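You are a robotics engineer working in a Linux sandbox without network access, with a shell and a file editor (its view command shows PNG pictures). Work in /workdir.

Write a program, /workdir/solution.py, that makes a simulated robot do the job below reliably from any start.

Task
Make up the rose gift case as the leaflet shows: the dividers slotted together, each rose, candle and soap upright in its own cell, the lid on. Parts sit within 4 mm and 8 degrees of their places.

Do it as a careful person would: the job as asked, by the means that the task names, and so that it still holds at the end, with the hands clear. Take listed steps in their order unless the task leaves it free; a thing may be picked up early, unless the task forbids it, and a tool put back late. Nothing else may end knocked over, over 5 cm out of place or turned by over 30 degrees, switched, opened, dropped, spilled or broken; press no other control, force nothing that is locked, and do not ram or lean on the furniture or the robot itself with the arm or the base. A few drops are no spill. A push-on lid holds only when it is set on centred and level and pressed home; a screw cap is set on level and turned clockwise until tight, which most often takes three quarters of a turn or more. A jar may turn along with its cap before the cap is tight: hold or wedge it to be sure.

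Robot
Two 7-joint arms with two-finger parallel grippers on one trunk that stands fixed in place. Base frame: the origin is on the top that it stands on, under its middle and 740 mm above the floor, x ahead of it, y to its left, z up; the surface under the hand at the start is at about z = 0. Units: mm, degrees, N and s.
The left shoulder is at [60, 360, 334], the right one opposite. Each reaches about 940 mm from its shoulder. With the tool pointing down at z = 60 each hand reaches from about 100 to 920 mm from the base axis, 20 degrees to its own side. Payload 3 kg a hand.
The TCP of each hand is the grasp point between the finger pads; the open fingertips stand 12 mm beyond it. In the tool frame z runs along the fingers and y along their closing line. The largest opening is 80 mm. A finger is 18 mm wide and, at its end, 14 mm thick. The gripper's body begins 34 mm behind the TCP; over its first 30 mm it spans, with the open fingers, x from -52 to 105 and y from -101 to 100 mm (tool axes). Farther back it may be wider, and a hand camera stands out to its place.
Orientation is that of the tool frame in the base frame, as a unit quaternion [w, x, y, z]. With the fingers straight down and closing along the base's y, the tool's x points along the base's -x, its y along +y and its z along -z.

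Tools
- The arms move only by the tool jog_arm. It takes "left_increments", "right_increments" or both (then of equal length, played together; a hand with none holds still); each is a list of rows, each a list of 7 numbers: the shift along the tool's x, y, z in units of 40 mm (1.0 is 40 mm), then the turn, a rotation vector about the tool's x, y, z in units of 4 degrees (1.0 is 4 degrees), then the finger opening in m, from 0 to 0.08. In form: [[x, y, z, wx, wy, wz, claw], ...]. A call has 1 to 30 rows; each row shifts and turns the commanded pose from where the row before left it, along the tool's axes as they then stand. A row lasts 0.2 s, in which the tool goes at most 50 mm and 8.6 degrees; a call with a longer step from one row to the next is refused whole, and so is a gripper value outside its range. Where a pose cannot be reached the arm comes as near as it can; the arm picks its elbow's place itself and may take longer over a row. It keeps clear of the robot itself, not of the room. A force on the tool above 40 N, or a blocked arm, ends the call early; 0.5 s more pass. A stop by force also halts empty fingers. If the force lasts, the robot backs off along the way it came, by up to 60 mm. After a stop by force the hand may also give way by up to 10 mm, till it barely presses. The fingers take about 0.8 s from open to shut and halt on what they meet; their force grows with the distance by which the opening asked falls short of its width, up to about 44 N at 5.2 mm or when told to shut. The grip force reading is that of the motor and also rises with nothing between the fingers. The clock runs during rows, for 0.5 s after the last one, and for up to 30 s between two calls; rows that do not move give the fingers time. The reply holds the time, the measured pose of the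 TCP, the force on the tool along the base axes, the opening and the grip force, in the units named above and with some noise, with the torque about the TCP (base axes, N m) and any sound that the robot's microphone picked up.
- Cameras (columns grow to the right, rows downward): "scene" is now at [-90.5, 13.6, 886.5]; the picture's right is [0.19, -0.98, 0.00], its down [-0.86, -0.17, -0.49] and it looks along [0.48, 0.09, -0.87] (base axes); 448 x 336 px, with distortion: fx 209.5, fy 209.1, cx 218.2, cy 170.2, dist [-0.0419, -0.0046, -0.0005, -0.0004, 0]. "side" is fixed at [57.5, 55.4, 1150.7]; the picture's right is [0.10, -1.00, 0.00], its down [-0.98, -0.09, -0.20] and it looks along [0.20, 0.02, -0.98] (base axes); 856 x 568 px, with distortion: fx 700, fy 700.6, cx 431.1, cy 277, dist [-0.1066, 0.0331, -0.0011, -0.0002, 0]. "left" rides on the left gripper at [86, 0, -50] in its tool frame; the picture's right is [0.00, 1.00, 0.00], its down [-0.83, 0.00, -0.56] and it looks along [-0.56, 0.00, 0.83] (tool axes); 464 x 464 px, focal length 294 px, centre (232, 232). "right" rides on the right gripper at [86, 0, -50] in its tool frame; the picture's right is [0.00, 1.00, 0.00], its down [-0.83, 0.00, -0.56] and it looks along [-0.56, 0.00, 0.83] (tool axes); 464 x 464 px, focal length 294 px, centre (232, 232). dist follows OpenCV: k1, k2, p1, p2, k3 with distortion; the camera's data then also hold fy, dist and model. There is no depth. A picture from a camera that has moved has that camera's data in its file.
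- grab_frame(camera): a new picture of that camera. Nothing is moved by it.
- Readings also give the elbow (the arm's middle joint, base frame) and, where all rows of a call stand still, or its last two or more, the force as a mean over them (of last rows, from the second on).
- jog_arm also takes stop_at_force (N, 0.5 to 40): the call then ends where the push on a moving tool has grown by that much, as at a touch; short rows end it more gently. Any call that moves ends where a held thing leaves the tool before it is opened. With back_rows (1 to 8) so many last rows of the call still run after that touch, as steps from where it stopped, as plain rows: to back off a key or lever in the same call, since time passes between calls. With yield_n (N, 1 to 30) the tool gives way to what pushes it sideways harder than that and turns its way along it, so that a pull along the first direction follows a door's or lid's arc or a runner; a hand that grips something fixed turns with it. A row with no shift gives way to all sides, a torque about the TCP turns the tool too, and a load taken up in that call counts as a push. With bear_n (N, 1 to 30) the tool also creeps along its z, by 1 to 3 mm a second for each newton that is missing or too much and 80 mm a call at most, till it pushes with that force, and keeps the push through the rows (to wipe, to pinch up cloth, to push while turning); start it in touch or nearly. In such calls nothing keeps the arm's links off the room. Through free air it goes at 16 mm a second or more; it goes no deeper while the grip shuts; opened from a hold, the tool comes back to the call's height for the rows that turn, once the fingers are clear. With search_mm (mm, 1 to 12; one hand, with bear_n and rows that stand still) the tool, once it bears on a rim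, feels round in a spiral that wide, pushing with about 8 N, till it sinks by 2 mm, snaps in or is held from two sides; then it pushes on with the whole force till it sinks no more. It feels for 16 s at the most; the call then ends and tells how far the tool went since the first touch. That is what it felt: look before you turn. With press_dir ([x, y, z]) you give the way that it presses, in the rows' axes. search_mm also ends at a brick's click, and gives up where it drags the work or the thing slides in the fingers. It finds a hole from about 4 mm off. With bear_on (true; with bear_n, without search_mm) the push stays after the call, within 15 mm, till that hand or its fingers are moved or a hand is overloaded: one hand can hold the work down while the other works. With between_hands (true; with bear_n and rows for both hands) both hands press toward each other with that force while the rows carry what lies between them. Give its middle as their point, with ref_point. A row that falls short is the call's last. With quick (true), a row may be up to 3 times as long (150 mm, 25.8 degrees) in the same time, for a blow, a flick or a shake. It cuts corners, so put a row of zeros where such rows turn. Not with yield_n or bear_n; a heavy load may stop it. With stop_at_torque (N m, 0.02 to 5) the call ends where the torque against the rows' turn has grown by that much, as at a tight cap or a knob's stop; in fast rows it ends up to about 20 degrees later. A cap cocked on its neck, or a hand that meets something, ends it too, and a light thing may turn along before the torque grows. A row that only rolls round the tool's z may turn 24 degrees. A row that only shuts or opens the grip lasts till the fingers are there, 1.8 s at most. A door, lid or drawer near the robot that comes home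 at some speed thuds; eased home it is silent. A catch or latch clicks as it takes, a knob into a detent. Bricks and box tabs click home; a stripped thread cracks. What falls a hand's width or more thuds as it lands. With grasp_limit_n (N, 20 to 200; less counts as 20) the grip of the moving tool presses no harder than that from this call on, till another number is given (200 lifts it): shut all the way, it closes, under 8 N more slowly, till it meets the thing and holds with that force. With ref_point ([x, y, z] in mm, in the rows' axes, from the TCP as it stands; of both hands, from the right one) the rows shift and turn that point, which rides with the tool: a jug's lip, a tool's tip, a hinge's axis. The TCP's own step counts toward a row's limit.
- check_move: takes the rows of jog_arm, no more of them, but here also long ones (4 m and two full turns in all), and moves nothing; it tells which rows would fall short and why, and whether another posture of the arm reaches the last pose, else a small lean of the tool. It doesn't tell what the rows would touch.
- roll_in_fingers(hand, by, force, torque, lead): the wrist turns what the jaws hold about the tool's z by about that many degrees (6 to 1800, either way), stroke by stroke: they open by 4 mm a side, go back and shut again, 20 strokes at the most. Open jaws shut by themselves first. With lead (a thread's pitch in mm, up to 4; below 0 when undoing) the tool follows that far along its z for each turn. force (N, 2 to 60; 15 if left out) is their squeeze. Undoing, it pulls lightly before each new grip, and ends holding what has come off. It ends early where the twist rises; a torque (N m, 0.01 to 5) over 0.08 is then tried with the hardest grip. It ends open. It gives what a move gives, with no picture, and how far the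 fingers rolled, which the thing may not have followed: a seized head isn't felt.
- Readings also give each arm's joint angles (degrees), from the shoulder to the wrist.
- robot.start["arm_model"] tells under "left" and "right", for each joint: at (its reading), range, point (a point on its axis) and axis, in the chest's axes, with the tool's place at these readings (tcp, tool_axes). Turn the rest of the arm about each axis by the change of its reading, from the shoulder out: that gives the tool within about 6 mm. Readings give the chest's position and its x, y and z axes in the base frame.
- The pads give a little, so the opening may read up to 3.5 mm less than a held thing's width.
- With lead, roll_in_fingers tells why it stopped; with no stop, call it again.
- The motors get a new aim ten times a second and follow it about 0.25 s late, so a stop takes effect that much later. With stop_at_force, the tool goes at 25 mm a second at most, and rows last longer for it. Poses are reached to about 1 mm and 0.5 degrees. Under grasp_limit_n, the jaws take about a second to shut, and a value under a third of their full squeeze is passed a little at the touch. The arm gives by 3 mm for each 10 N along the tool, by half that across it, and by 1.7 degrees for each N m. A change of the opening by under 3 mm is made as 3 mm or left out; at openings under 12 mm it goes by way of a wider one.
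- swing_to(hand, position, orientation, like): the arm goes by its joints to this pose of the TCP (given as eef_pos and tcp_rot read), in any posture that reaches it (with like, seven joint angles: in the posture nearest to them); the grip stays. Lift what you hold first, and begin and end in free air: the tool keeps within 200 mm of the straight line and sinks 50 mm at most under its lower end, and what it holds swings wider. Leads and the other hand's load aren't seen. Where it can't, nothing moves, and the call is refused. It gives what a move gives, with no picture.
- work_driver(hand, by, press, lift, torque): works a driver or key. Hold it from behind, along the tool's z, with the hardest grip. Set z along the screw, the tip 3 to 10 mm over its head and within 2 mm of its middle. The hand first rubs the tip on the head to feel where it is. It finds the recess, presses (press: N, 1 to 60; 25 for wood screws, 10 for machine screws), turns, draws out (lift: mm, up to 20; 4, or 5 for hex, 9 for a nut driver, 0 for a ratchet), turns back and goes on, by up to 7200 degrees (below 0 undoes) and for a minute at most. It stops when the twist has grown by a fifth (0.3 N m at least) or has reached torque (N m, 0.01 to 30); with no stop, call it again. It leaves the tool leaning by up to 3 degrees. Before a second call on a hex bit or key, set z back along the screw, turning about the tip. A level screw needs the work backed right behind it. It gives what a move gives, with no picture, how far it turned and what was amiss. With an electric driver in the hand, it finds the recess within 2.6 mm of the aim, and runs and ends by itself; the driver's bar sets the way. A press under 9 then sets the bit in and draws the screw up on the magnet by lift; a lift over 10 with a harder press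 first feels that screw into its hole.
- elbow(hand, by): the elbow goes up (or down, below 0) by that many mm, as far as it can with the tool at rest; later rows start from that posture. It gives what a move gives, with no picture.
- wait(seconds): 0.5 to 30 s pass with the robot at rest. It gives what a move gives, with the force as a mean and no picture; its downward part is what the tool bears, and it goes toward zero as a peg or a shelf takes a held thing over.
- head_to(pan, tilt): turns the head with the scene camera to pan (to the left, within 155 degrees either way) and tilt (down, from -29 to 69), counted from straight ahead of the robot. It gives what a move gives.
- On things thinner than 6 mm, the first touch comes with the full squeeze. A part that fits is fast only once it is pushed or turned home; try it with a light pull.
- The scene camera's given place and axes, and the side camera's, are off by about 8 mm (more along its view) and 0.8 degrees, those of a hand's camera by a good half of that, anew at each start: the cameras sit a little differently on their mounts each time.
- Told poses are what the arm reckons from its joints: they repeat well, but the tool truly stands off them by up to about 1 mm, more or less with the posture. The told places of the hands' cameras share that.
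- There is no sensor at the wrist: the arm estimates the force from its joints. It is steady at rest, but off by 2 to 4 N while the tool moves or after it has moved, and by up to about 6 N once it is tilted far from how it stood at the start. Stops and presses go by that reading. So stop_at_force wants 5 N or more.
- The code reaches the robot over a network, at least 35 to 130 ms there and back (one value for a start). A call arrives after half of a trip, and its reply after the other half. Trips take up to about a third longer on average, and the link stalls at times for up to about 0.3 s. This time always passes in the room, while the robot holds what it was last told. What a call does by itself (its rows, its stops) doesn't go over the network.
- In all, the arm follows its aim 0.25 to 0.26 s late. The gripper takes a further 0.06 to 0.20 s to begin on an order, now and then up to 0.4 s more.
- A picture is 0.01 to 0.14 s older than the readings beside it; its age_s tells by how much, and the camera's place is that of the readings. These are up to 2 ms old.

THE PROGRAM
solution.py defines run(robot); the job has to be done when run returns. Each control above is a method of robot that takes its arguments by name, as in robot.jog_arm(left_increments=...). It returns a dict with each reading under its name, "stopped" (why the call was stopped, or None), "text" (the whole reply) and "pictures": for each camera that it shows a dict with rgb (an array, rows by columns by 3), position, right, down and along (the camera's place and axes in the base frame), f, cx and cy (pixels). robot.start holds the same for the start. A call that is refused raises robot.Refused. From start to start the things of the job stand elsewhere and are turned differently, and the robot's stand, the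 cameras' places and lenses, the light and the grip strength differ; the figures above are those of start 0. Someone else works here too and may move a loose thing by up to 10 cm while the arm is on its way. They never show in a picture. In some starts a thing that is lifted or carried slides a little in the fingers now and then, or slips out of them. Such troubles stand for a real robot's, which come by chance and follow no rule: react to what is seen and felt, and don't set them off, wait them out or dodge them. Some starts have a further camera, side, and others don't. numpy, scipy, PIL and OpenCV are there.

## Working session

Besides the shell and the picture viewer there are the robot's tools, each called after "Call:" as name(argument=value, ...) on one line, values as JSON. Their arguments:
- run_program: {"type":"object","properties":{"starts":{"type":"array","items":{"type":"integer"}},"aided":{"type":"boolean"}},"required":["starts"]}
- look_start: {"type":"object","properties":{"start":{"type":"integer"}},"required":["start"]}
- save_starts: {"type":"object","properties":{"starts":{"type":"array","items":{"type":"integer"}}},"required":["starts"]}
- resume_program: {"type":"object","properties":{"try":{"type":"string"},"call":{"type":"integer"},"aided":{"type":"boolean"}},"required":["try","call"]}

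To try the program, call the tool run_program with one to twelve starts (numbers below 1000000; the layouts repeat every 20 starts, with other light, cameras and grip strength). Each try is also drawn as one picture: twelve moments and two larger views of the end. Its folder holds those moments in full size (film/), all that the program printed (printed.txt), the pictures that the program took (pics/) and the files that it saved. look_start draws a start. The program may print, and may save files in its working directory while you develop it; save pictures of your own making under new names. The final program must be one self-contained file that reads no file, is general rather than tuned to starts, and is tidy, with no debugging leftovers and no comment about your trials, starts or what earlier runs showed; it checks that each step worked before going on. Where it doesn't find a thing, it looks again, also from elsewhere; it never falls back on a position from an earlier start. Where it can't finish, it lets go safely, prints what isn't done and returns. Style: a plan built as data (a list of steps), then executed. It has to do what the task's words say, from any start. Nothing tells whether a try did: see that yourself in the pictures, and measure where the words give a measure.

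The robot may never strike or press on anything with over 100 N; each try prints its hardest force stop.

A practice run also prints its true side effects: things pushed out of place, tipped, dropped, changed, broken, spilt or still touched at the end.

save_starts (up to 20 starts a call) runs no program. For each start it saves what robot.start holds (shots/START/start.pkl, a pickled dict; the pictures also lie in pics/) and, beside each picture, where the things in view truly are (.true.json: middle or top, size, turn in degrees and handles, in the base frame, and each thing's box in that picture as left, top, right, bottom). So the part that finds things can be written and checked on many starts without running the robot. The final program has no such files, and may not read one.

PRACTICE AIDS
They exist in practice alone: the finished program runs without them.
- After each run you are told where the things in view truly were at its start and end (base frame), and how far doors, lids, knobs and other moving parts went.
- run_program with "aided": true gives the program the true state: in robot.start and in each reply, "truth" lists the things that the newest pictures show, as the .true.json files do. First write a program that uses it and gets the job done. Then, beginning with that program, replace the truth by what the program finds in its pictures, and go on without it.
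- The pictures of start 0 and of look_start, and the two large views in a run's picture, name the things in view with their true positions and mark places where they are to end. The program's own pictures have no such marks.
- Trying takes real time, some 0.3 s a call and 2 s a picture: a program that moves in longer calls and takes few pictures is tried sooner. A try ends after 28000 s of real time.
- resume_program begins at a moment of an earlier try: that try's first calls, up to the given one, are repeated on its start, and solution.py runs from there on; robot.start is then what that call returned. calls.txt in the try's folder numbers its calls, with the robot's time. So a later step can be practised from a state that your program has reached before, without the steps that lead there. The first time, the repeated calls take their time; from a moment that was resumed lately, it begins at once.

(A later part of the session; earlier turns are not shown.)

```bash
cd /workdir && cat src/a_geom.py src/b_motion.py
```

```text
"""Makes up the rose gift case with two arms, seeing through the cameras on their hands.

Lengths are in mm. Angles are in degrees unless a name or a comment says otherwise.
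A pose is a 4 x 4 matrix in the base frame.
"""
from contextlib import suppress
from dataclasses import dataclass, replace
from itertools import permutations, product, repeat

import cv2
import numpy as np
from scipy.spatial import cKDTree
from scipy.spatial.transform import Rotation

UP = np.array([0.0, 0.0, 1.0])
CAMERA = np.array([86.0, 0.0, -50.0])  # in the tool's frame


class Trouble(Exception):
    """A step did not work out; it may be tried again after a new look."""


# ---------------------------------------------------------------- geometry

def turn(axis, degrees):
    """Rotation matrices about a coordinate axis (0, 1 or 2), for one angle or an array of them."""
    angle = np.radians(degrees)
    i, j = (axis + 1) % 3, (axis + 2) % 3
    rot = np.zeros(np.shape(angle) + (3, 3))
    rot[..., axis, axis] = 1
    rot[..., i, i] = rot[..., j, j] = np.cos(angle)
    rot[..., j, i] = np.sin(angle)
    rot[..., i, j] = -np.sin(angle)
    return rot


def pose(position=(0, 0, 0), rot=np.eye(3)):
    """A pose, or an array of poses from arrays of positions and rotations."""
    result = np.tile(np.eye(4), np.broadcast_shapes(np.shape(position)[:-1], np.shape(rot)[:-2]) + (1, 1))
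    result[..., :3, :3], result[..., :3, 3] = rot, position
    return result


def small_pose(six):
    """A pose from a shift and a rotation vector in degrees."""
    return pose(six[:3], cv2.Rodrigues(np.radians(np.asarray(six[3:6], float)))[0])


def about(point, change):
    """A change of pose, or an array of them, made about a point instead of the origin."""
    return pose(point) @ change @ pose(np.negative(point))


def inverse(frame):
    return pose(-frame[:3, :3].T @ frame[:3, 3], frame[:3, :3].T)


def carry(frame, points):
    """Points given in a frame, as seen from outside it."""
    return np.asarray(points, float) @ frame[:3, :3].T + frame[:3, 3]


def shifted(frame, by):
    return pose(frame[:3, 3] + by, frame[:3, :3])


def rotation_vector(rot):
    return Rotation.from_matrix(rot).as_rotvec(degrees=True)


def difference(a, b):
    """The distance and the angle between two poses."""
    return norm(a[:3, 3] - b[:3, 3]), norm(rotation_vector(a[:3, :3].T @ b[:3, :3]))


def between(a, b, share):
    rot = small_pose([0, 0, 0, *share * rotation_vector(a[:3, :3].T @ b[:3, :3])])[:3, :3]
    return pose(a[:3, 3] + share * (b[:3, 3] - a[:3, 3]), a[:3, :3] @ rot)


def norm(vectors):
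    return np.sqrt(np.sum(np.square(vectors), axis=-1))


def unit(vectors):
    return vectors / np.maximum(norm(vectors), 1e-9)[..., None]


def bearing(vector):
    return np.degrees(np.arctan2(vector[1], vector[0]))


def yaw_of(frame):
    return bearing(frame[:3, 0])


def tilt_of(frame):
    return np.degrees(np.arccos(np.clip(frame[2, 2], -1, 1)))


def wrap(degrees, period=360):
    return (degrees + period / 2) % period - period / 2


def pointing_down(yaw, pitch=0.0):
    """The tool pointing down, its camera facing `yaw`; a pitch above 0 raises the camera's side."""
    return turn(2, yaw) @ np.diag([-1.0, 1.0, -1.0]) @ turn(1, pitch)


def facing(eye, target, yaw):
    """The tool's pose with its camera at `eye`, turned toward `yaw`, and `target` in sight clear of the fingers."""
    sight = unit(np.subtract(target, eye))
    across = turn(2, yaw)[:, 1]
    across = unit(across - (across @ sight) * sight)
    rot = np.c_[np.cross(across, sight), across, sight] @ turn(1, 24)
    return pose(eye - rot @ CAMERA, rot)


def line_points(start, end, spacing):
    return np.linspace(start, end, int(np.ceil(norm(np.subtract(end, start)) / spacing)) + 1)


def corners(half, z=0.0):
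    """The corners of a level rectangle, counter-clockwise."""
    return np.array([(half[0] * i, half[1] * j, z) for i, j in ((1, -1), (1, 1), (-1, 1), (-1, -1))], float)


def ring_points(half, z, spacing):
    ends = corners(half, z)
    return np.vstack([line_points(ends[k - 1], ends[k], spacing)[1:] for k in range(4)])


def sheet_points(half, z, spacing):
    xs, ys = (line_points([-h], [h], spacing)[:, 0] for h in half)
    return np.array([(x, y, z) for x in xs for y in ys])


def as_balls(points, radius=0.0):
    points = np.atleast_2d(points)
    return np.c_[points, np.broadcast_to(radius, len(points))]


def box_gaps(boxes, points):
    """The distance of each point from the nearest of some boxes, given by their opposite corners."""
    excess = np.abs(points[..., None, :] - boxes.mean(1)) - (boxes[:, 1] - boxes[:, 0]) / 2
    return (norm(np.maximum(excess, 0)) + np.minimum(excess.max(-1), 0)).min(-1)


def boxes_around(points, size=60.0):
    """Boxes of at most about that size that together hold some points."""
    cells = np.unique((points - points.min(0)) // size, axis=0, return_inverse=True)[1].ravel()
    return np.array([(points[cells == k].min(0), points[cells == k].max(0)) for k in range(cells.max() + 1)])


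def box_corners(boxes):
    picks = np.array(list(product((0, 1), repeat=3)))
    return np.asarray(boxes)[:, picks, np.arange(3)].reshape(-1, 3)


# ---------------------------------------------------------------- the shape of the robot

LINKS = [(0, 0, 0), (0, 0, -90), (0, 316, 90), (82.5, 0, 90), (-82.5, 384, -90), (0, 0, 90), (88, 0, 90)]
WRIST_TO_TCP = 207.0
LINK_BALLS = [  # link (0 is the foot, seen from the shoulder), middle in that link, radius
    (0, 0, 0, -314, 72), (0, 0, 0, -260, 63), (0, 0, 0, -205, 57), (0, -75, 0, -285, 75),
    (1, 0, -75, 0, 58), (1, 0, -30, 0, 60), (1, 0, -35, -65, 60), (1, 0, -10, -120, 58), (1, 0, 0, -165, 56),
    (2, 0, 0, 30, 60), (2, 0, 0, 75, 58), (2, 0, -65, 35, 60), (2, 0, -120, 10, 58), (2, 0, -170, 0, 56),
    (3, 0, 0, -100, 57), (3, 25, 20, -55, 55), (3, 82, 62, 0, 53), (3, 82, 20, 0, 53),
    (4, 0, 0, 20, 53), (4, 0, 0, 62, 53), (4, -45, 45, 25, 55), (4, -82, 95, 0, 57),
    (5, 0, 0, -225, 56), (5, 0, 35, -180, 48), (5, 0, 70, -130, 38), (5, 0, 85, -75, 40),
    (5, 0, 82, 0, 50), (5, 0, 35, 0, 48),
    (6, 0, 0, 10, 48), (6, 45, 10, 0, 48), (6, 88, 38, 0, 46), (6, 88, -10, 0, 46),
    (7, 0, 0, 75, 46),
]
BALL_LINK = np.array([ball[0] for ball in LINK_BALLS])
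BALL_MIDDLE = np.array([ball[1:4] for ball in LINK_BALLS], float)
BALL_RADIUS = np.array([ball[4] for ball in LINK_BALLS], float)
HAND_BOXES = np.array([  # body, camera and back plate, by opposite corners in the tool frame
    ((-24, -98, -50), (24, 98, -34)), ((-30, -102, -60), (30, 102, -42)), ((-33, -103, -135), (33, 103, -60)),
    ((33, -20, -105), (115, 20, -52)), ((-52, -25, -90), (-33, 25, -46))], float)
FINGERTIP = 12.0
MAST = as_balls(line_points((0, 0, 0), (-90, 0, 900), 60), 70)
COLUMNS = np.vstack([as_balls(line_points((60, y, 70), (60, y, 330), 45), 98) for y in (-360, 360)])  # barred to hands


def finger_boxes(opening):
    half = opening / 2
    one = np.array([((-9, half, -8), (9, half + 14, FINGERTIP)), ((-11, half + 3, -20), (11, half + 19, -8)),
                    ((-11, half + 8, -34), (11, half + 26, -20))], float)
    return np.vstack([one, np.sort(one * [1, -1, 1], axis=1)])


class Chain:
    """The kinematics of one arm. A posture is its seven joint readings."""

    def __init__(self, model, chest):
        self.sign = np.sign(model['axis'][0][2])
        self.shoulder = np.add(chest, model['point'][0])
        self.low, self.high = np.array(model['range'], float).T

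    def frames(self, postures):
        """Axes and origins of the foot, the seven links and the tool."""
        s = self.sign
        angles = np.atleast_2d(postures) * [s, 1, s, -1, s, -1, s] + [0, 0, 0, 0, 0, 180, 180]
        rots = [np.tile(np.eye(3), (len(angles), 1, 1))]
        origins = [np.tile(self.shoulder, (len(angles), 1))]
        for (across, along, twist), angle in zip(LINKS, angles.T):
            origins.append(origins[-1] + rots[-1] @ (turn(0, twist) @ [across, 0, along]))
            rots.append(rots[-1] @ turn(0, twist) @ turn(2, angle))
        origins.append(origins[-1] + WRIST_TO_TCP * rots[-1][:, :, 2])
        return np.stack(rots + rots[-1:], 1), np.stack(origins, 1)

    def tool(self, posture):
        rots, origins = self.frames(posture)
        return pose(origins[0, -1], rots[0, -1])

    def balls(self, rots, origins):
        return origins[:, BALL_LINK] + np.einsum('nbij,bj->nbi', rots[:, BALL_LINK], BALL_MIDDLE)

    def room_in_joints(self, postures):
        return np.minimum(postures - self.low, self.high - postures).min(-1)

    def postures(self, tool, step=5.0):
        """All postures that reach a pose, with the last joint taken in steps."""
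        s = self.sign
        last = np.arange(self.low[6] + 3, self.high[6] - 2, step)
        rot6 = tool[:3, :3] @ turn(2, -s * last - 180) @ turn(0, -90)
        wrist = tool[:3, 3] - WRIST_TO_TCP * tool[:3, 2] - LINKS[6][0] * rot6[:, :, 0]
        back6 = np.einsum('nji,nj->ni', rot6, self.shoulder - wrist)
        bend, upper, fore = LINKS[3][0], LINKS[2][1], LINKS[4][1]
        a, b = np.hypot(bend, upper), np.hypot(bend, fore)
        cosine = (a * a + b * b - norm(back6) ** 2) / (2 * a * b)
        q4 = np.degrees(np.arccos(np.clip(cosine, -1, 1)) - np.pi
                        - np.arctan2(bend, upper) - np.arctan2(bend, fore))
        back4 = turn(2, -q4) @ np.array([-bend, -upper, 0]) - [-bend, fore, 0]
        sine = back6[:, 2] / back4[:, 0]
        valid = (np.abs(cosine) < 1) & (np.abs(sine) < 1)
        first = np.degrees(np.arcsin(np.clip(sine, -1, 1)))
        found = []
        for q5, side in product((first, 180 - first), (1, -1)):
            q6 = np.degrees(np.arctan2(back4[:, 1], back4[:, 0] * np.cos(np.radians(q5)))
                            - np.arctan2(back6[:, 1], back6[:, 0]))
            forearm = turn(0, 90) @ turn(2, q4) @ turn(0, -90) @ turn(2, q5) @ turn(0, 90) @ turn(2, q6)
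            rot3 = rot6 @ forearm.transpose(0, 2, 1)
            q1 = np.degrees(np.arctan2(side * rot3[:, 1, 2], side * rot3[:, 0, 2]))
            q2 = np.degrees(side * np.arccos(np.clip(rot3[:, 2, 2], -1, 1)))
            q3 = np.degrees(np.arctan2(side * rot3[:, 2, 1], -side * rot3[:, 2, 0]))
            found.append(np.stack([s * q1, q2, s * q3, -q4, s * wrap(q5), wrap(110 - q6) + 70, last], 1)[valid])
        found = np.vstack(found)
        return found[self.room_in_joints(found) > 2]

    def follow(self, posture, tools):
        """The postures along a list of nearby poses, each by the least change; None if one is out of reach."""
        signs = np.array([self.sign, 1, self.sign, -1, self.sign, -1, self.sign])
        posture, result = np.array(posture, float), []
        for tool in tools:
            for _ in range(8):
                rots, origins = (each[0] for each in self.frames(posture))
                error = np.r_[(tool[:3, 3] - origins[-1]) / 300,
                              cv2.Rodrigues(tool[:3, :3] @ rots[-1].T)[0].ravel()]
                if norm(error) < 2e-3:
                    break
                axes = rots[1:8, :, 2] * signs[:, None]
                jacobian = np.c_[np.cross(axes, origins[-1] - origins[1:8]) / 300, axes].T
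                room = np.minimum(posture - self.low, self.high - posture)
                weighted = jacobian * np.clip(room / 15, 0.02, 1)
                change = weighted.T @ np.linalg.solve(weighted @ jacobian.T + 1e-4 * np.eye(6), error)
                posture = np.clip(posture + np.degrees(change), self.low + 1, self.high - 1)
            else:
                return None
            result.append(posture)
        return np.array(result)


# ---------------------------------------------------------------- moving an arm

ROW_SECONDS, ROW_SHIFT, ROW_TURN, ROWS_A_CALL = 0.2, 40.0, 4.0, 30
NO_POINTS, NO_BALLS, NO_BOXES = np.zeros((0, 3)), np.zeros((0, 4)), np.zeros((0, 2, 3))


class Stopped(Trouble):
    """The robot ended a move early."""


class Touched(Stopped):
    """The robot ended a move at a force."""


class Lost(Stopped):
    """What the hand held has slipped out of it."""


@dataclass
class Option:
    """One way to do something: poses to pass in straight moves, and how good that is."""
    score: float
    way: list
    thing: object = None  # what is picked up there,
    hold: np.ndarray = None  # the tool's pose in that thing's frame,
    spin: float = 0.0  # and by how much the thing is turned on its place
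    posture: np.ndarray = None


def best_first(options):
    return sorted(options, key=lambda option: -option.score)


class Clutter:
    """What an arm has to keep clear of: some points, and the sides of the box that it has to stay in."""

    def __init__(self, points, room):
        self.points, self.room = points, room
        self.tree = cKDTree(points)

    def gaps_to_room(self, points):
        return np.minimum(points - self.room[0], self.room[1] - points).min(-1)

    def gap_to_boxes(self, tool, boxes, enough=30.0):
        ends = carry(tool, box_corners(boxes))
        near = self.points[((self.points > ends.min(0) - enough) & (self.points < ends.max(0) + enough)).all(1)]
        return box_gaps(boxes, carry(inverse(tool), near)).min(initial=min(enough, self.gaps_to_room(ends).min()))

    def let_through(self, options, opening, gap):
        """Those options that leave the hand a gap, the best first; more room counts in their favour."""
        boxes, passed = np.vstack([HAND_BOXES, finger_boxes(opening)]), []
        for option in options:
            room = min(self.gap_to_boxes(tool, boxes) for tool in option.way)
            if room >= gap:
                passed.append(replace(option, score=option.score + 2 * min(room, 10)))
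        return best_first(passed)

    def gaps_to_balls(self, middles, radii):
        gaps = np.minimum(self.gaps_to_room(middles), self.tree.query(middles, distance_upper_bound=130)[0])
        return (gaps - radii).min(-1)


class Arm:
    """One arm with its hand: what it last read, where it is told to be, and how it gets elsewhere."""

    def __init__(self, robot, name):
        self.robot, self.name = robot, name
        self.chain = Chain(robot.start['arm_model'][name], robot.start['chest position'])
        self.side = np.sign(self.chain.shoulder[1])
        self.neighbour = NO_BALLS  # the other arm, where it rests
        self.load = NO_BOXES
        self.lens, self.cast = np.zeros(6), np.zeros(2)
        self.random = np.random.default_rng(0)
        self.read(robot.start)
        self.aim, self.opening = self.tool, min(self.width, 80.0)

    def read(self, reply):
        w, x, y, z = reply[self.name + '_tcp_rot']
        self.tool = pose(reply[self.name + '_eef_pos'], Rotation.from_quat([x, y, z, w]).as_matrix())
        self.posture = np.array(reply[self.name + '_joint angles'], float)
        self.width = reply[self.name + '_width']
        self.force = np.array(reply[self.name + '_force'], float)

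    def take_in(self, reply):
        """Reads the reply to a move, and raises if the move was cut short."""
< truncated lines 360-370 >
...e)['pictures'][self.name], self)

    def boxes(self, opening=None):
        return np.vstack([HAND_BOXES, finger_boxes(self.width if opening is None else opening), self.load])

    def body(self):
        """The whole arm as balls, for the other one to keep clear of."""
        links = as_balls(self.chain.balls(*self.chain.frames(self.posture))[0], BALL_RADIUS)
        hand = [(0, -65, -75), (0, 0, -75), (0, 65, -75), (75, 0, -75), (0, -30, -20), (0, 30, -20)]
        return np.vstack([links, as_balls(carry(self.tool, hand), 55)])

    # ---- clearance

    def own_gaps(self, postures, clutter):
        """For each posture, the least gap of the links from anything and of the hand from the robot."""
        rots, origins = self.chain.frames(postures)
        middles = self.chain.balls(rots, origins)
        inner, outer, moving = BALL_LINK <= 2, BALL_LINK >= 5, BALL_LINK >= 2
        gaps = (norm(middles[:, inner, None] - middles[:, None, outer])
                - BALL_RADIUS[inner, None] - BALL_RADIUS[outer]).min((1, 2))
        foreign = np.vstack([self.neighbour, MAST])
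        gaps = np.minimum(gaps, (norm(middles[:, moving, None] - foreign[:, :3])
                                 - BALL_RADIUS[moving, None] - foreign[:, 3]).min((1, 2)) - 10)
        gaps = np.minimum(gaps, clutter.gaps_to_balls(middles[:, moving], BALL_RADIUS[moving]) - 5)
        foreign = np.vstack([foreign, COLUMNS])
        around = np.concatenate([middles[:, inner], np.tile(foreign[:, :3], (len(middles), 1, 1))], 1)
        local = np.einsum('nbi,nij->nbj', around - origins[:, -1:], rots[:, -1])
        hand = box_gaps(np.vstack([HAND_BOXES[1:], finger_boxes(80)[[0, 3]], self.load]), local)
        gaps = np.minimum(gaps, (hand - np.r_[BALL_RADIUS[inner], foreign[:, 3]]).min(1))
        forearm = np.einsum('nbi,nij->nbj', middles[:, BALL_LINK == 5] - origins[:, -1:], rots[:, -1])
        return np.minimum(gaps, (box_gaps(HAND_BOXES[2:4], forearm) - BALL_RADIUS[BALL_LINK == 5]).min(1) + 15)

    def ease(self, postures, clutter):
        """How comfortable each posture is, by its gaps and by the room left in the joints; under 0 is unfit."""
        gaps, room = self.own_gaps(postures, clutter), self.chain.room_in_joints(postures)
        return np.minimum(np.minimum(gaps, 45), 3 * (room - 2))

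    def is_clear(self, postures, clutter, margin):
        """Whether a way keeps a margin; near its ends it need not be wider than it is there."""
        own = self.own_gaps(postures, clutter)
        if own.min() < min(10, own[0] - 2, own[-1] - 2):
            return False
        rots, origins = self.chain.frames(postures)
        boxes = self.boxes()
        gaps = np.array([clutter.gap_to_boxes(pose(origin, rot), boxes)
                         for origin, rot in zip(origins[:, -1], rots[:, -1])])
        return gaps.min() >= min(margin, gaps[0] - 2, gaps[-1] - 2)

    # ---- straight moves

    def rows(self, goals, speed, turn_speed=38.0):
        """Rows of jog_arm from the present aim through some poses, slowing down at the last."""
        rows, at = [], self.aim
        for goal in goals:
            distance, angle = difference(at, goal)
            count = int(np.ceil(max(distance / speed, angle / turn_speed) / ROW_SECONDS + 1e-6))
            shares = list(np.arange(1, count + 1) / count)
            if goal is goals[-1] and max(distance / 10, angle / 3) > count:
                shares.insert(-1, 1 - 0.2 / count)
            origin = at
            for share in shares:
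                to = between(origin, goal, share)
                step = inverse(at) @ to
                rows.append([*step[:3, 3] / ROW_SHIFT, *rotation_vector(step[:3, :3]) / ROW_TURN,
                             self.opening / 1000])
                at = to
        return [[float(value) for value in row] for row in rows]

    def jog(self, rows, **options):
        for first in range(0, len(rows), ROWS_A_CALL):
            reply = self.robot.jog_arm(**{self.name + '_increments': rows[first:first + ROWS_A_CALL]}, **options)
            self.take_in(reply)

    def move(self, *goals, speed=120.0, **options):
        """Takes the tool through some poses in straight lines."""
        self.jog(self.rows(goals, speed), **options)
        distance, angle = difference(self.tool, goals[-1])
        self.aim = goals[-1]
        if distance > 6 or angle > 3:
            self.aim = self.tool
            raise Trouble(f'the {self.name} arm fell short by {distance:.0f} mm and {angle:.0f} degrees')

    def settle(self, goal, within=0.45):
        """Corrects the aim until the tool stands at a pose as exactly as it will."""
        for _ in range(3):
            distance, angle = difference(self.tool, goal)
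            if distance < within and angle < within / 2:
                break
            self.move(goal @ inverse(self.tool) @ self.aim, speed=40.0)

    def feel(self, by, force, speed=20.0):
        """Shifts the tool until it touches something; returns how much of the way was left."""
        goal = shifted(self.tool, by)
        try:
            self.move(shifted(self.aim, by), speed=speed, stop_at_force=force)
        except Touched:
            return (goal[:3, 3] - self.tool[:3, 3]) @ unit(by)
        return 0.0

    def can_move(self, *goals):
        rows = self.rows(goals, speed=2000.0, turn_speed=400.0)
        reply = self.robot.check_move(**{self.name + '_increments': rows})
        return 'fall short' not in reply['text']

    def grip(self, opening, **options):
        self.opening = float(np.clip(opening, 0, 80))
        self.jog([[0.0] * 6 + [self.opening / 1000]] * 2, **options)

    def trace(self, posture, goals):
        """The postures that straight moves through some poses would pass, or None."""
        tools, at = [], self.chain.tool(posture)
        for goal in goals:
            distance, angle = difference(at, goal)
            count = int(max(distance / 25, angle / 8)) + 1
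            tools += [between(at, goal, (k + 1) / count) for k in range(count)]
            at = goal
        return self.chain.follow(posture, tools)

    # ---- swings

    def joint_line(self, start, end):
        return np.linspace(start, end, int(np.abs(end - start).max() / 4) + 2)

    def route(self, goal, clutter, margin):
        """Postures to pass on the way to a posture, or None."""
        start = self.posture

        def clear(*stops):
            line = np.vstack([self.joint_line(a, b) for a, b in zip(stops, stops[1:])])
            return self.is_clear(line, clutter, margin)

        if clear(start, goal):
            return [goal]
        lifted = []
        for posture in (start, goal):
            way = self.trace(posture, [shifted(self.chain.tool(posture), 90 * UP)])
            lifted.append(posture if way is None else way[-1])
        if clear(start, *lifted, goal):
            return lifted + [goal]
        for spread in np.repeat([10, 20, 35, 50], 25):
            via = (lifted[0] + lifted[1]) / 2 + self.random.normal(0, spread, 7)
            via = np.clip(via, self.chain.low + 10, self.chain.high - 10)
            if self.own_gaps(via, clutter)[0] > 25 and self.chain.tool(via)[2, 3] > 120:
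                for stops in ([via], [lifted[0], via, lifted[1]]):
                    if clear(start, *stops, goal):
                        return stops + [goal]
        return None

    def swing(self, stops):
        """Goes through some postures, in pieces short enough to leave the robot no other way to choose.

        Returns whether the robot took them all."""
        for stop in stops:
            line = self.joint_line(self.posture, stop)
            points = self.chain.frames(line)[1][:, -1]
            first = 0
            while first < len(line) - 1 and np.abs(line[-1] - line[first]).max() > 1:
                last = first + 1
                while last < len(line) - 1 and last - first < 40 and self.is_direct(points[first:last + 2]):
                    last += 1
                while not self.swing_once(line[last]):
                    last = (first + last) // 2
                    if last == first:
                        return False
                first = last
        return True

    @staticmethod
    def is_direct(points):
        chord = np.linspace(points[0], points[-1], len(points))
        return norm(points - chord).max() < 130 and points[:, 2].min() > chord[:, 2].min() - 25

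    def swing_once(self, posture):
        goal = self.chain.tool(posture)
        x, y, z, w = Rotation.from_matrix(goal[:3, :3]).as_quat()
        try:
            reply = self.robot.swing_to(hand=self.name, position=goal[:3, 3].tolist(), like=posture.tolist(),
                                        orientation=[float(w), float(x), float(y), float(z)])
        except self.robot.Refused:
            LOG('  ## from', self.posture.round(), self.tool[:3, 3].round(), 'to', posture.round(), goal[:3, 3].round())
            return False
        self.take_in(reply)
        self.aim = self.tool
        return True

    # ---- getting somewhere

    def stances(self, way, clutter):
        """Postures at the first of some poses from which straight moves get through the rest.

        Returns pairs of a score and a posture, the best first."""
        postures = self.chain.postures(way[-1])
        if not len(postures):
            return []
        ease = self.ease(postures, clutter)
        change = np.abs(postures - self.posture) @ [1, 1, 1, 1, 1, 1, 0.4]
        scores = np.where(ease > 0, ease - 0.03 * change - 0.04 * np.abs(postures[:, [2, 4]]).sum(1), -np.inf)
        found, tried = [], []
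        for k in np.argsort(-scores):
            if len(tried) == 4 or not np.isfinite(scores[k]):
                break
            if any(np.abs(postures[k] - other).max() < 25 for other in tried):
                continue
            tried.append(postures[k])
            back = self.trace(postures[k], way[::-1])
            least = -1 if back is None else self.ease(back, clutter).min()
            if least > 0:
                found.append((scores[k] + min(least - ease[k], 0) - max(20 - least, 0), back[-1]))
        return sorted(found, key=lambda pair: -pair[0])

    def glides(self, posture, way, clutter, margin):
        """Clear routes in straight moves from a posture to a way and through it: their ease and their stops."""
        here, goal = self.chain.tool(posture), way[0]
        heights = max(here[2, 3], goal[2, 3]) + np.array([0, 30, 70])
        leads = [[]] + [[shifted(end, (z - end[2, 3]) * UP) for end in (here, goal)] for z in heights]
        leads.append([self.clear_of_shoulder(between(here, goal, 0.5), heights[1])])
        present = self.ease(posture[None], clutter)[0]
        for lead in leads:
            there = self.trace(posture, lead + [goal])
            rest = None if there is None else self.trace(there[-1], way)
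            if rest is not None and self.is_clear(np.vstack([posture, there]), clutter, margin):
                on_the_way, at_the_end = self.ease(there, clutter).min(), self.ease(rest, clutter).min()
                yield at_the_end if on_the_way > present - 3 else min(on_the_way, at_the_end), lead

    def clear_of_shoulder(self, tool, z):
        """A pose moved to a height, and outward to where the arm is not folded."""
        outward = (tool[:3, 3] - self.chain.shoulder) * (1, 1, 0)
        return shifted(tool, unit(outward) * max(380 - norm(outward), 0) + (z - tool[2, 3]) * UP)

    def glide(self, way, clutter, margin, least):
        """Goes to the first pose of a way in straight moves, if that leaves the arm fit for the rest."""
        for ease, lead in self.glides(self.posture, way, clutter, margin):
            if ease >= least and self.can_move(*lead, *way):
                self.move(*lead, way[0], speed=130 if len(self.load) else 200)
                return True
        return False

    def reach(self, way, clutter, margin=15.0):
        """Goes to the first of some poses, in a posture from which the rest can follow in straight moves.

        Returns whether it found a way there."""
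        for unfold in (True, False):
            distance, angle = difference(self.aim, way[0])
            if len(self.load) or distance < 250 and angle < 50:
                if self.glide(way, clutter, margin, least=5 if len(self.load) else 18):
                    return True
            for _, posture in self.stances(way, clutter):
                stops = self.route(posture, clutter, margin)
                if stops and self.swing(stops) and (len(way) == 1 or self.can_move(*way)):
                    return True
            if self.glide(way, clutter, margin, least=1):
                return True
            if not (unfold and self.glide([self.clear_of_shoulder(self.aim, self.aim[2, 3] + 60)], clutter, 5, -10)):
                return False

    def reach_any(self, options, clutter):
        """Goes to the start of the first option that it finds a way to, and returns that option."""
        for option in options:
            if self.reach(option.way, clutter):
                return option
        raise Trouble(f'the {self.name} arm finds no way')

    def swerve(self, tool):
        """By how much a pose has the camera face away from straight out."""
        return wrap(bearing(-tool[:3, 0]) - bearing(tool[:3, 3] - self.chain.shoulder))

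    def rank(self, options, clutter, count=5):
        """The first few of some options that the arm can follow, scored anew, with the postures to begin in."""
        ranked = []
        for option in options:
            stances = self.stances(option.way, clutter)
            if stances:
                ranked.append(replace(option, score=option.score + stances[0][0], posture=stances[0][1]))
            if len(ranked) == count:
                break
        return best_first(ranked)

    def rank_onward(self, posture, options, clutter, count=4):
        """As `rank`, but favouring what straight moves from a posture lead to."""
        ranked = []
        for option in self.rank(options, clutter, count):
            ease = next(self.glides(posture, option.way, clutter, 10), (-1,))[0]
            ranked.append(replace(option, score=option.score + (ease if ease > 5 else -40)))
        return best_first(ranked)

    def go_look(self, eye, target, clutter, swerve):
        """A picture of a place from some point, with the hand turned about `swerve` from straight out; or None."""
        ahead = bearing(np.subtract(target, self.chain.shoulder)) + swerve
        options = [Option(-0.2 * abs(off) - 0.05 * abs(wrap(ahead + off - bearing(-self.tool[:3, 0]))),
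                          [facing(eye, target, ahead + off)]) for off in range(-180, 180, 30)]
        for option in self.rank(clutter.let_through(options, self.width, 18), clutter, count=3):
            if self.reach(option.way, clutter):
                return self.look()
        return None
```

```bash
cd /workdir && sed -n 82,102p src/b_motion.py; cat src/c_parts.py; sed -n 1,300p src/d_vision.py
```

```text
        self.posture = np.array(reply[self.name + '_joint angles'], float)
        self.width = reply[self.name + '_width']
        self.force = np.array(reply[self.name + '_force'], float)

    def take_in(self, reply):
        """Reads the reply to a move, and raises if the move was cut short."""
        self.read(reply)
        why = reply['stopped']
        if why:
            self.aim = self.tool
            kind = Lost if 'left the' in why else Touched if 'force' in why or 'touch' in why else Stopped
            raise kind(f'the {self.name} arm {why}')

    def look(self):
        """A picture from the hand's camera, once the arm has come to rest."""
        self.read(self.robot.wait(seconds=0.5))
        return View(self.robot.grab_frame(camera=self.name)['pictures'][self.name], self)

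    def boxes(self, opening=None):
        return np.vstack([HAND_BOXES, finger_boxes(self.width if opening is None else opening), self.load])



# ---------------------------------------------------------------- the parts
# Each part's frame stands in the middle of its foot, with x along its length.

MAT_TOP = 8.0
CASE_INSIDE, CASE_RIM, CASE_FOOT = (90.0, 81.0), (97.2, 88.2), (104.0, 95.0)
CASE_TOP, CASE_FLOOR = 31.0, 5.5
CELL = np.array([61.0, 55.0])
DIVIDERS = {'long divider': 93.0, 'short divider': 84.0}  # half lengths
DIVIDER_HEIGHT, DIVIDER_THICKNESS = 26.0, 3.0
DIVIDER_END = np.array([(-1.3, 0), (0, 3), (0, 23), (-1.3, 26)])  # the corners of an end, along and up
HOLDER_PLACE = 55.0  # a loose divider stands in two blocks, this far from its middle
LID_SIDES, LID_FRAME, LID_TOP = (103.0, 94.0), (101.7, 92.7), 57.0
KNOB_RADIUS, KNOB_TOP = 11.0, 80.0
LEAFLET_HALF, LEAFLET_TOP, LEAFLET_LEAN = 210.0, 265.0, 0.55
ROSE = [(0, 13.3), (11, 15.5), (22, 18.5), (30, 19.6), (36, 19.2), (40.5, 17.4), (43, 14)]
PROFILES = {  # heights and radii of the round parts
    'red rose': np.array(ROSE), 'white rose': np.array(ROSE), 'candle': np.array([(0, 18.2), (38.5, 19.3)]),
    'soap': np.array([(0, 18.5), (2, 20.4), (26, 21.3), (33, 19.7), (38, 15.5)])}
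WAIST = 20.0  # about half the height of each of them


def ground_near(z):
    """The height of a mat or of the table, whichever a foot that is seen at some height stands on."""
    return MAT_TOP if z > 4.5 else 0.0


def circle_points(radius, z, count):
    return carry(pose(z * UP), turn(2, np.arange(count) * 360 / count)[:, :, 0] * radius)


def middle_of(kind):
    return UP * (WAIST if kind in PROFILES else DIVIDER_HEIGHT / 2 if kind in DIVIDERS else 0)


def surface_points(kind):
    """Points that cover a part closely enough for no finger to fit between them."""
    if kind in PROFILES:
        heights, radii = PROFILES[kind].T
        rings = [circle_points(np.interp(z, heights, radii), z, 14) for z in np.linspace(0, heights[-1], 6)]
        return np.vstack(rings + [circle_points(7, z, 4) for z in heights[[0, -1]]])
    if kind in DIVIDERS:
        return np.vstack([ring_points((DIVIDERS[kind], DIVIDER_THICKNESS / 2), z, 7)
                          for z in np.linspace(0, DIVIDER_HEIGHT, 3)])
    if kind == 'holder':
        return np.vstack([sheet_points((12, 7), 9, 5) + (x, 0, 0) for x in (-HOLDER_PLACE, HOLDER_PLACE)])
    if kind == 'case':
        return np.vstack([ring_points(CASE_INSIDE, CASE_TOP, 7), ring_points(CASE_RIM, CASE_TOP, 7),
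                          ring_points(CASE_FOOT, 14, 7), sheet_points(CASE_INSIDE, CASE_FLOOR, 12)])
    if kind == 'lid':
        return np.vstack([sheet_points(LID_SIDES, LID_TOP, 11), circle_points(KNOB_RADIUS, KNOB_TOP, 8)]
                         + [ring_points(LID_SIDES, z, 11) for z in np.linspace(0, LID_TOP, 6)])
    return np.vstack([line_points((z * LEAFLET_LEAN, -LEAFLET_HALF, z), (z * LEAFLET_LEAN, LEAFLET_HALF, z), 13)
                      for z in np.linspace(0, LEAFLET_TOP, 24)])


@dataclass(eq=False)
class Thing:
    kind: str
    frame: np.ndarray
    step: object = None  # the step for which it was set in the case
    fallen: bool = False  # whether it is where it has to be cleared away from

    def middle(self):
        return carry(self.frame, middle_of(self.kind))

    def points(self):
        return carry(self.frame, surface_points(self.kind))

    def solids(self):
        """Convex pieces, each given by points, that cover the thing."""
        if self.kind != 'case':
            return [self.points()]
        rings = [corners(CASE_INSIDE, CASE_FLOOR), corners(CASE_INSIDE, CASE_TOP), corners(CASE_RIM, CASE_TOP),
                 corners(CASE_FOOT, 14), corners(CASE_FOOT, 0)]
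        return [carry(self.frame, np.vstack([ring[[k - 1, k]] for ring in rings])) for k in range(4)]


# ---------------------------------------------------------------- pictures

TINTS = {  # 100 log(red / green) and 100 log(blue / green), which shade does not change
    'wood': (17, -27), 'mat': (21, -16), 'wax': (4, -14), 'white': (0, -2), 'slate': (-3, 10),
    'purple': (23, 43), 'red': (70, 10), 'green': (-30, -45), 'gold': (25, -60)}
BODY_TINTS = {'red rose': ('red',), 'white rose': ('white', 'wax'), 'candle': ('wax', 'white'), 'soap': ('purple',),
              **dict.fromkeys(DIVIDERS, ('wood',))}
FOOT_TINTS = {'red rose': ('green',), 'white rose': ('green',), 'candle': ('gold',), 'soap': (),
              **dict.fromkeys(DIVIDERS, ())}
TINTS_OF = {kind: BODY_TINTS[kind] + FOOT_TINTS[kind] for kind in BODY_TINTS}


def blurred(picture):
    return cv2.GaussianBlur(picture['rgb'].astype(np.float32), (0, 0), 0.7)


def tint_of(rgb):
    return 100 * np.log((rgb[..., ::2] + 4) / (rgb[..., 1:2] + 4))


def sample(image, pixels):
    """The values of an image at some pixels, 0 outside it."""
    grid = np.ascontiguousarray(pixels, np.float32)
    grid = grid.reshape(len(grid), -1, 2)
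    return cv2.remap(image, grid, None, cv2.INTER_LINEAR).reshape(pixels.shape[:-1] + image.shape[2:])


def edge_field(image, faint=0.04):
    """For each pixel, twice the angle of the slope there, as a complex number whose size is near 1 at a clear edge."""
    down, across = np.gradient(image, axis=(0, 1))
    slopes = (across + 1j * down) ** 2
    return slopes.sum(2) / (np.abs(slopes).sum(2) + faint ** 2)


class View:
    """A picture from the camera on a hand."""

    def __init__(self, picture, arm):
        self.arm, self.tool, self.width = arm, arm.tool, arm.width
        self.told = pose(picture['position'], np.array([picture[axis] for axis in ('right', 'down', 'along')]).T)
        self.focal, self.centre = picture['f'], np.array([picture['cx'], picture['cy']]) - 0.5
        self.rgb = blurred(picture)
        self.blue = self.rgb[..., 2].copy()
        self.gold = 30 * (np.sqrt(self.rgb[..., 1] + 4) - np.sqrt(self.blue + 4))
        self.tint = tint_of(self.rgb)
        self.refresh()

    def refresh(self):
        """Applies what is known of the camera's true place and colour cast."""
        self.camera = self.told @ small_pose(self.arm.lens)
        self.eye = self.camera[:3, 3]
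        gaps = norm(self.tint[..., None, :] - np.float32(self.arm.cast + np.array(list(TINTS.values()))))
        self.labels = gaps.argmin(-1).astype(np.uint8)
        fingers = self.covered([carry(self.tool, box_corners([box])) for box in finger_boxes(self.width)], 8)
        self.free = 1 - fingers

    def align(self, seen, true):
        """Shifts the camera so that what it shows at one pose comes to lie at another."""
        self.camera = true @ inverse(seen) @ self.camera
        self.eye = self.camera[:3, 3]

    def pixels(self, points):
        """Pixels of points that are given in the camera's frame."""
        return self.centre + self.focal * points[..., :2] / np.maximum(points[..., 2:], 1.0)

    def project(self, points):
        return self.pixels(carry(inverse(self.camera), points))

    def covered(self, solids, margin):
        """The pixels that some convex solids, given by their points, cover."""
        mask = np.zeros(self.blue.shape, np.uint8)
        for solid in solids:
            hull = cv2.convexHull(self.project(solid).clip(-4000, 4000).astype(np.int32))
            cv2.fillConvexPoly(mask, hull, 1)
            cv2.polylines(mask, [hull], True, 1, 2 * margin + 1)
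        return mask.astype(np.float32)

    def clear_of(self, solids):
        """The pixels that show neither the fingers nor some solids."""
        return self.free * (1 - self.covered(solids, 2))

    def mask(self, *tints):
        return np.float32([name in tints for name in TINTS])[self.labels]

    def shows(self, points):
        points = np.atleast_2d(points)
        return (sample(self.free, self.project(points)) > 0.99) & self.overlooks(points)

    def overlooks(self, points):
        """Whether some points are near enough, or seen steeply enough, to tell what stands there."""
        sights = self.eye - points
        return norm(sights[..., :2]) < np.maximum(1.15 * sights[..., 2], 250)


def colour_cast(views):
    """How far a camera shifts the tints, judged by the table top."""
    tints, cast = np.vstack([view.tint[::4, ::4].reshape(-1, 2) for view in views]), np.zeros(2)
    for _ in range(6):
        offsets = np.vstack([tints - TINTS['wood'], tints - TINTS['mat']])
        cast = np.median(offsets[norm(offsets - cast) < 6], axis=0)
    return cast


class Chart:
    """A grid over the table, onto which pictures are laid."""

    def __init__(self, step, low=(90.0, -800.0), high=(720.0, 800.0)):
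        self.step = step
        self.places = np.stack(np.meshgrid(*(np.arange(a, b, step) for a, b in zip(low, high)), indexing='ij'), -1)

    def lay(self, views, image_of, z, hidden=()):
        """The mean of some images over a level plane, and where any of them shows it past some solids."""
        points = np.dstack([self.places, np.full(self.places.shape[:2], z)])
        total, count = np.zeros((2,) + points.shape[:2], np.float32)
        for view in views:
            pixels = view.project(points)
            weight = sample(view.clear_of(hidden), pixels) * view.overlooks(points)
            total += weight * sample(image_of(view), pixels)
            count += weight
        return total / np.maximum(count, 1e-3), np.minimum(count, 1)

    def mean_over(self, layer, points):
        """For each place, the mean of a layer over some points laid out around that place."""
        cells = np.round(points[:, :2] / self.step).astype(int)
        reach = np.abs(cells).max(0)
        kernel = np.zeros(2 * reach + 1, np.float32)
        np.add.at(kernel, tuple((cells + reach).T), 1 / len(points))
        return cv2.filter2D(layer, -1, kernel, borderType=cv2.BORDER_CONSTANT)

    def best_places(self, rate, yaws, count=1, apart=25.0):
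        """The level frames that rate highest, with their ratings; `rate` gives a layer for each rotation."""
        ratings = np.array([rate(turn(2, yaw)) for yaw in yaws])
        best, found = ratings.max(0), []
        for _ in range(count):
            cell = np.unravel_index(best.argmax(), best.shape)
            found.append((best[cell], pose([*self.places[cell], 0], turn(2, yaws[ratings[:, *cell].argmax()]))))
            best[norm(self.places - self.places[cell]) < apart] = -np.inf
        return found


# ---------------------------------------------------------------- fitting parts with straight edges

ROUNDED = -1.0


def make_marks(points, along, outward, style=0.0):
    """Points on an edge of a part, each with the edge's direction and the way to its darker side.

    With a width as `style` they lie on a bright line instead; a ROUNDED edge is sharp only as a skyline."""
    points = np.atleast_2d(points)
    return np.c_[points, np.tile([*along, *outward, style], (len(points), 1))]


def rectangle_marks(half, z, sign=1, style=0.0):
    ends = corners(half, z)
    return np.vstack([make_marks(line_points(a, b, 4)[2:-2], unit(b - a), sign * np.cross(unit(b - a), UP), style)
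                      for a, b in zip(np.roll(ends, 1, axis=0), ends)])


def match_marks(view, image, free, seen, marks, reach):
    """Searches an image across each mark; `seen` is the part's pose in the camera's frame.

    Returns which marks are in sight, which of them were found, where, and their normals."""
    points, along, outward, style = np.split(marks, [3, 6, 9], axis=1)
    local = carry(seen, points)
    pixels = view.pixels(local)
    normals = unit(view.pixels(carry(seen, points + 0.5 * along)) - pixels)[:, ::-1] * [1, -1]
    normals[np.sum((view.pixels(carry(seen, points + 0.5 * outward)) - pixels) * normals, 1) < 0] *= -1
    offsets = np.arange(-reach, reach + 0.1, 0.25)

    def profile(shift):
        return sample(image, pixels[:, None] + (offsets + shift)[..., None] * normals[:, None])

    half = np.maximum(style * view.focal / np.maximum(local[:, 2:], 30) / 2, 1.0)
    crest = (profile(1 - half) + profile(half - 1) - profile(-1 - half) - profile(half + 1)) / 2
    strength = np.where(style > 0, crest, profile(-1.0) - profile(1.0))
    best = strength.argmax(1)
    middle = np.clip(best, 1, len(offsets) - 2)
    before, peak, after = (strength[np.arange(len(best)), middle + k] for k in (-1, 0, 1))
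    shifts = offsets[middle] + 0.125 * (before - after) / np.minimum(before - 2 * peak + after, -1e-6)
    shown = (local[:, 2] > 20) & (sample(free, pixels + np.array([-4, 4])[:, None, None] * normals).min(0) > 0.99)
    shown &= (style[:, 0] != ROUNDED) | (np.sum(outward @ seen[:3, :3].T * unit(local), 1) > 0.25)
    return shown, shown & (best == middle) & (peak > 6), pixels + shifts[:, None] * normals, normals


@dataclass
class Fit:
    values: np.ndarray
    shown: np.ndarray  # for each view and mark, whether the mark is in sight
    met: np.ndarray  # and whether it lies on an edge

    def shares(self):
        return self.met.sum(1) / np.maximum(self.shown.sum(1), 1)


def fit_marks(views, channel, marks, seen, spread, reaches, hidden=()):
    """Fits some values, which start at 0 and may be off by `spread`, so that marks lie on the edges seen.

    `seen(values, view)` is the part's pose in that view's camera frame."""
    values, spread = np.zeros(len(spread)), np.array(spread, float)
    frees = [view.clear_of(hidden) for view in views]

    def errors(x):
        return [np.sum((view.pixels(carry(seen(x, view), marks[:, :3])) - pixels) * normals, 1)
                for view, (_, _, pixels, normals) in zip(views, matches)]

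    for reach in reaches:
        matches = [match_marks(view, getattr(view, channel), free, seen(values, view), marks, reach)
                   for view, free in zip(views, frees)]
        used = np.concatenate([match[1] for match in matches])
        for _ in range(4):
            error = np.concatenate(errors(values))
            slopes = np.array([np.concatenate(errors(values + 0.01 * axis)) - error
                               for axis in np.eye(len(values))]) / 0.01
            weighted = slopes * used / (1 + (error / (0.25 * reach + 0.2)) ** 2)
            values = values - np.linalg.solve(weighted @ slopes.T + np.diag(spread ** -2.0),
                                              weighted @ error + values * spread ** -2.0)
    return Fit(values, np.array([match[0] for match in matches]),
               np.array([match[1] for match in matches]) & (np.abs(errors(values)) < 1.5))


def level_change(values):
    """A pose from a shift in x and y and a turn about z."""
    return pose([values[0], values[1], 0], turn(2, values[2]))


CASE_MARKS = np.vstack([rectangle_marks(np.add(CASE_RIM, 0.3), CASE_TOP, style=ROUNDED),
                        rectangle_marks(np.subtract(CASE_INSIDE, 0.3), CASE_TOP, -1)])
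LID_MARKS = np.vstack([rectangle_marks(LID_FRAME, z, style=2.5) for z in (3.2, LID_TOP - 1.8)])


def spot_case(views):
    """Where the case about is, by its white rim."""
    chart = Chart(3.0)
    blue, _ = chart.lay(views, lambda view: view.blue / (cv2.blur(view.blue, (41, 41)) + 10), CASE_TOP)
    inside, rim, outside = (ring_points(np.add(CASE_INSIDE, grown), 0, 2) for grown in (-9, 3.5, 13))

    def rate(rot):
        return 3 * chart.mean_over(blue, rim @ rot.T) - chart.mean_over(blue, np.vstack([inside, outside, outside])
                                                                         @ rot.T) * 3

    return chart.best_places(rate, np.arange(0, 180, 3))[0][1]


def both_ways(frame):
    """A frame and the same turned by a quarter, as a rough look may mistake a box's length for its width."""
    return [frame, frame @ pose(rot=turn(2, 90))]


def fit_level(views, marks, frame, spread, reaches, hidden=()):
    """Shifts and turns a part in its own plane until its marks lie on the edges seen."""
    fit = fit_marks(views, 'blue', marks, lambda x, view: inverse(view.camera) @ frame @ level_change(x),
                    spread, reaches, hidden)
    return frame @ level_change(fit.values), fit


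def fit_free(views, channel, marks, frame, spread, reaches, hidden=()):
    """As `fit_level`, but in all six ways that a part can move."""
    fit = fit_marks(views, channel, marks, lambda x, view: inverse(view.camera) @ frame @ small_pose(x),
                    spread, reaches, hidden)
    return frame @ small_pose(fit.values), fit


def best_fit(results):
    """Of some results that each end in a fit, the one with the most marks met."""
    return max(results, key=lambda result: result[-1].met.sum())


def refit_case(view, frame, hidden):
    """Where one close picture shows the case, or None if that is not within a few mm of a frame."""
    found, fit = fit_free([view], 'blue', CASE_MARKS, frame, [20, 20, 0.3, 0.1, 0.1, 10], (8, 4, 3, 3), hidden)
    along = np.abs(CASE_MARKS[:, 3]) > 0.5
    share = min(fit.met[0, sides].sum() / (fit.shown[0, sides].sum() + 8) for sides in (along, ~along))
    LOG('case', fit.values, share)
    return found if share > 0.5 and difference(found, frame)[0] < 6 else None


def fit_lens(views, guess):
    """The case's frame and the error of the camera's mounting, fitted together from a guess of that error; or None."""
    def seen(x, view):
        return inverse(view.told @ small_pose(guess + x[3:])) @ frame @ level_change(x)

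    for each in views:
        each.camera = each.told @ small_pose(guess)
    for frame in both_ways(spot_case(views[:2])):
        fit = fit_marks(views, 'blue', CASE_MARKS, seen, [20, 20, 10, 6, 6, 10, 1, 1, 1], (14, 10, 7, 5, 3, 2, 2))
        if fit.shares().min() > 0.8:
            return frame @ level_change(fit.values), guess + fit.values[3:]
    return None


def spot_leaflet(views):
    """Where the leaflet's foot is, by its edge against the table."""
    chart = Chart(4.0, high=(760.0, 800.0))
    paper, seen = chart.lay(views, lambda view: view.mask('white', 'wax', 'slate'), 0)
    paper = (paper - 0.5) * seen
    sheet = sheet_points((12, LEAFLET_HALF - 4), 0, 4)
    beside = np.vstack([sheet_points((12, 10), 0, 4) + (16, side * (LEAFLET_HALF + 22), 0) for side in (1, -1)])
```

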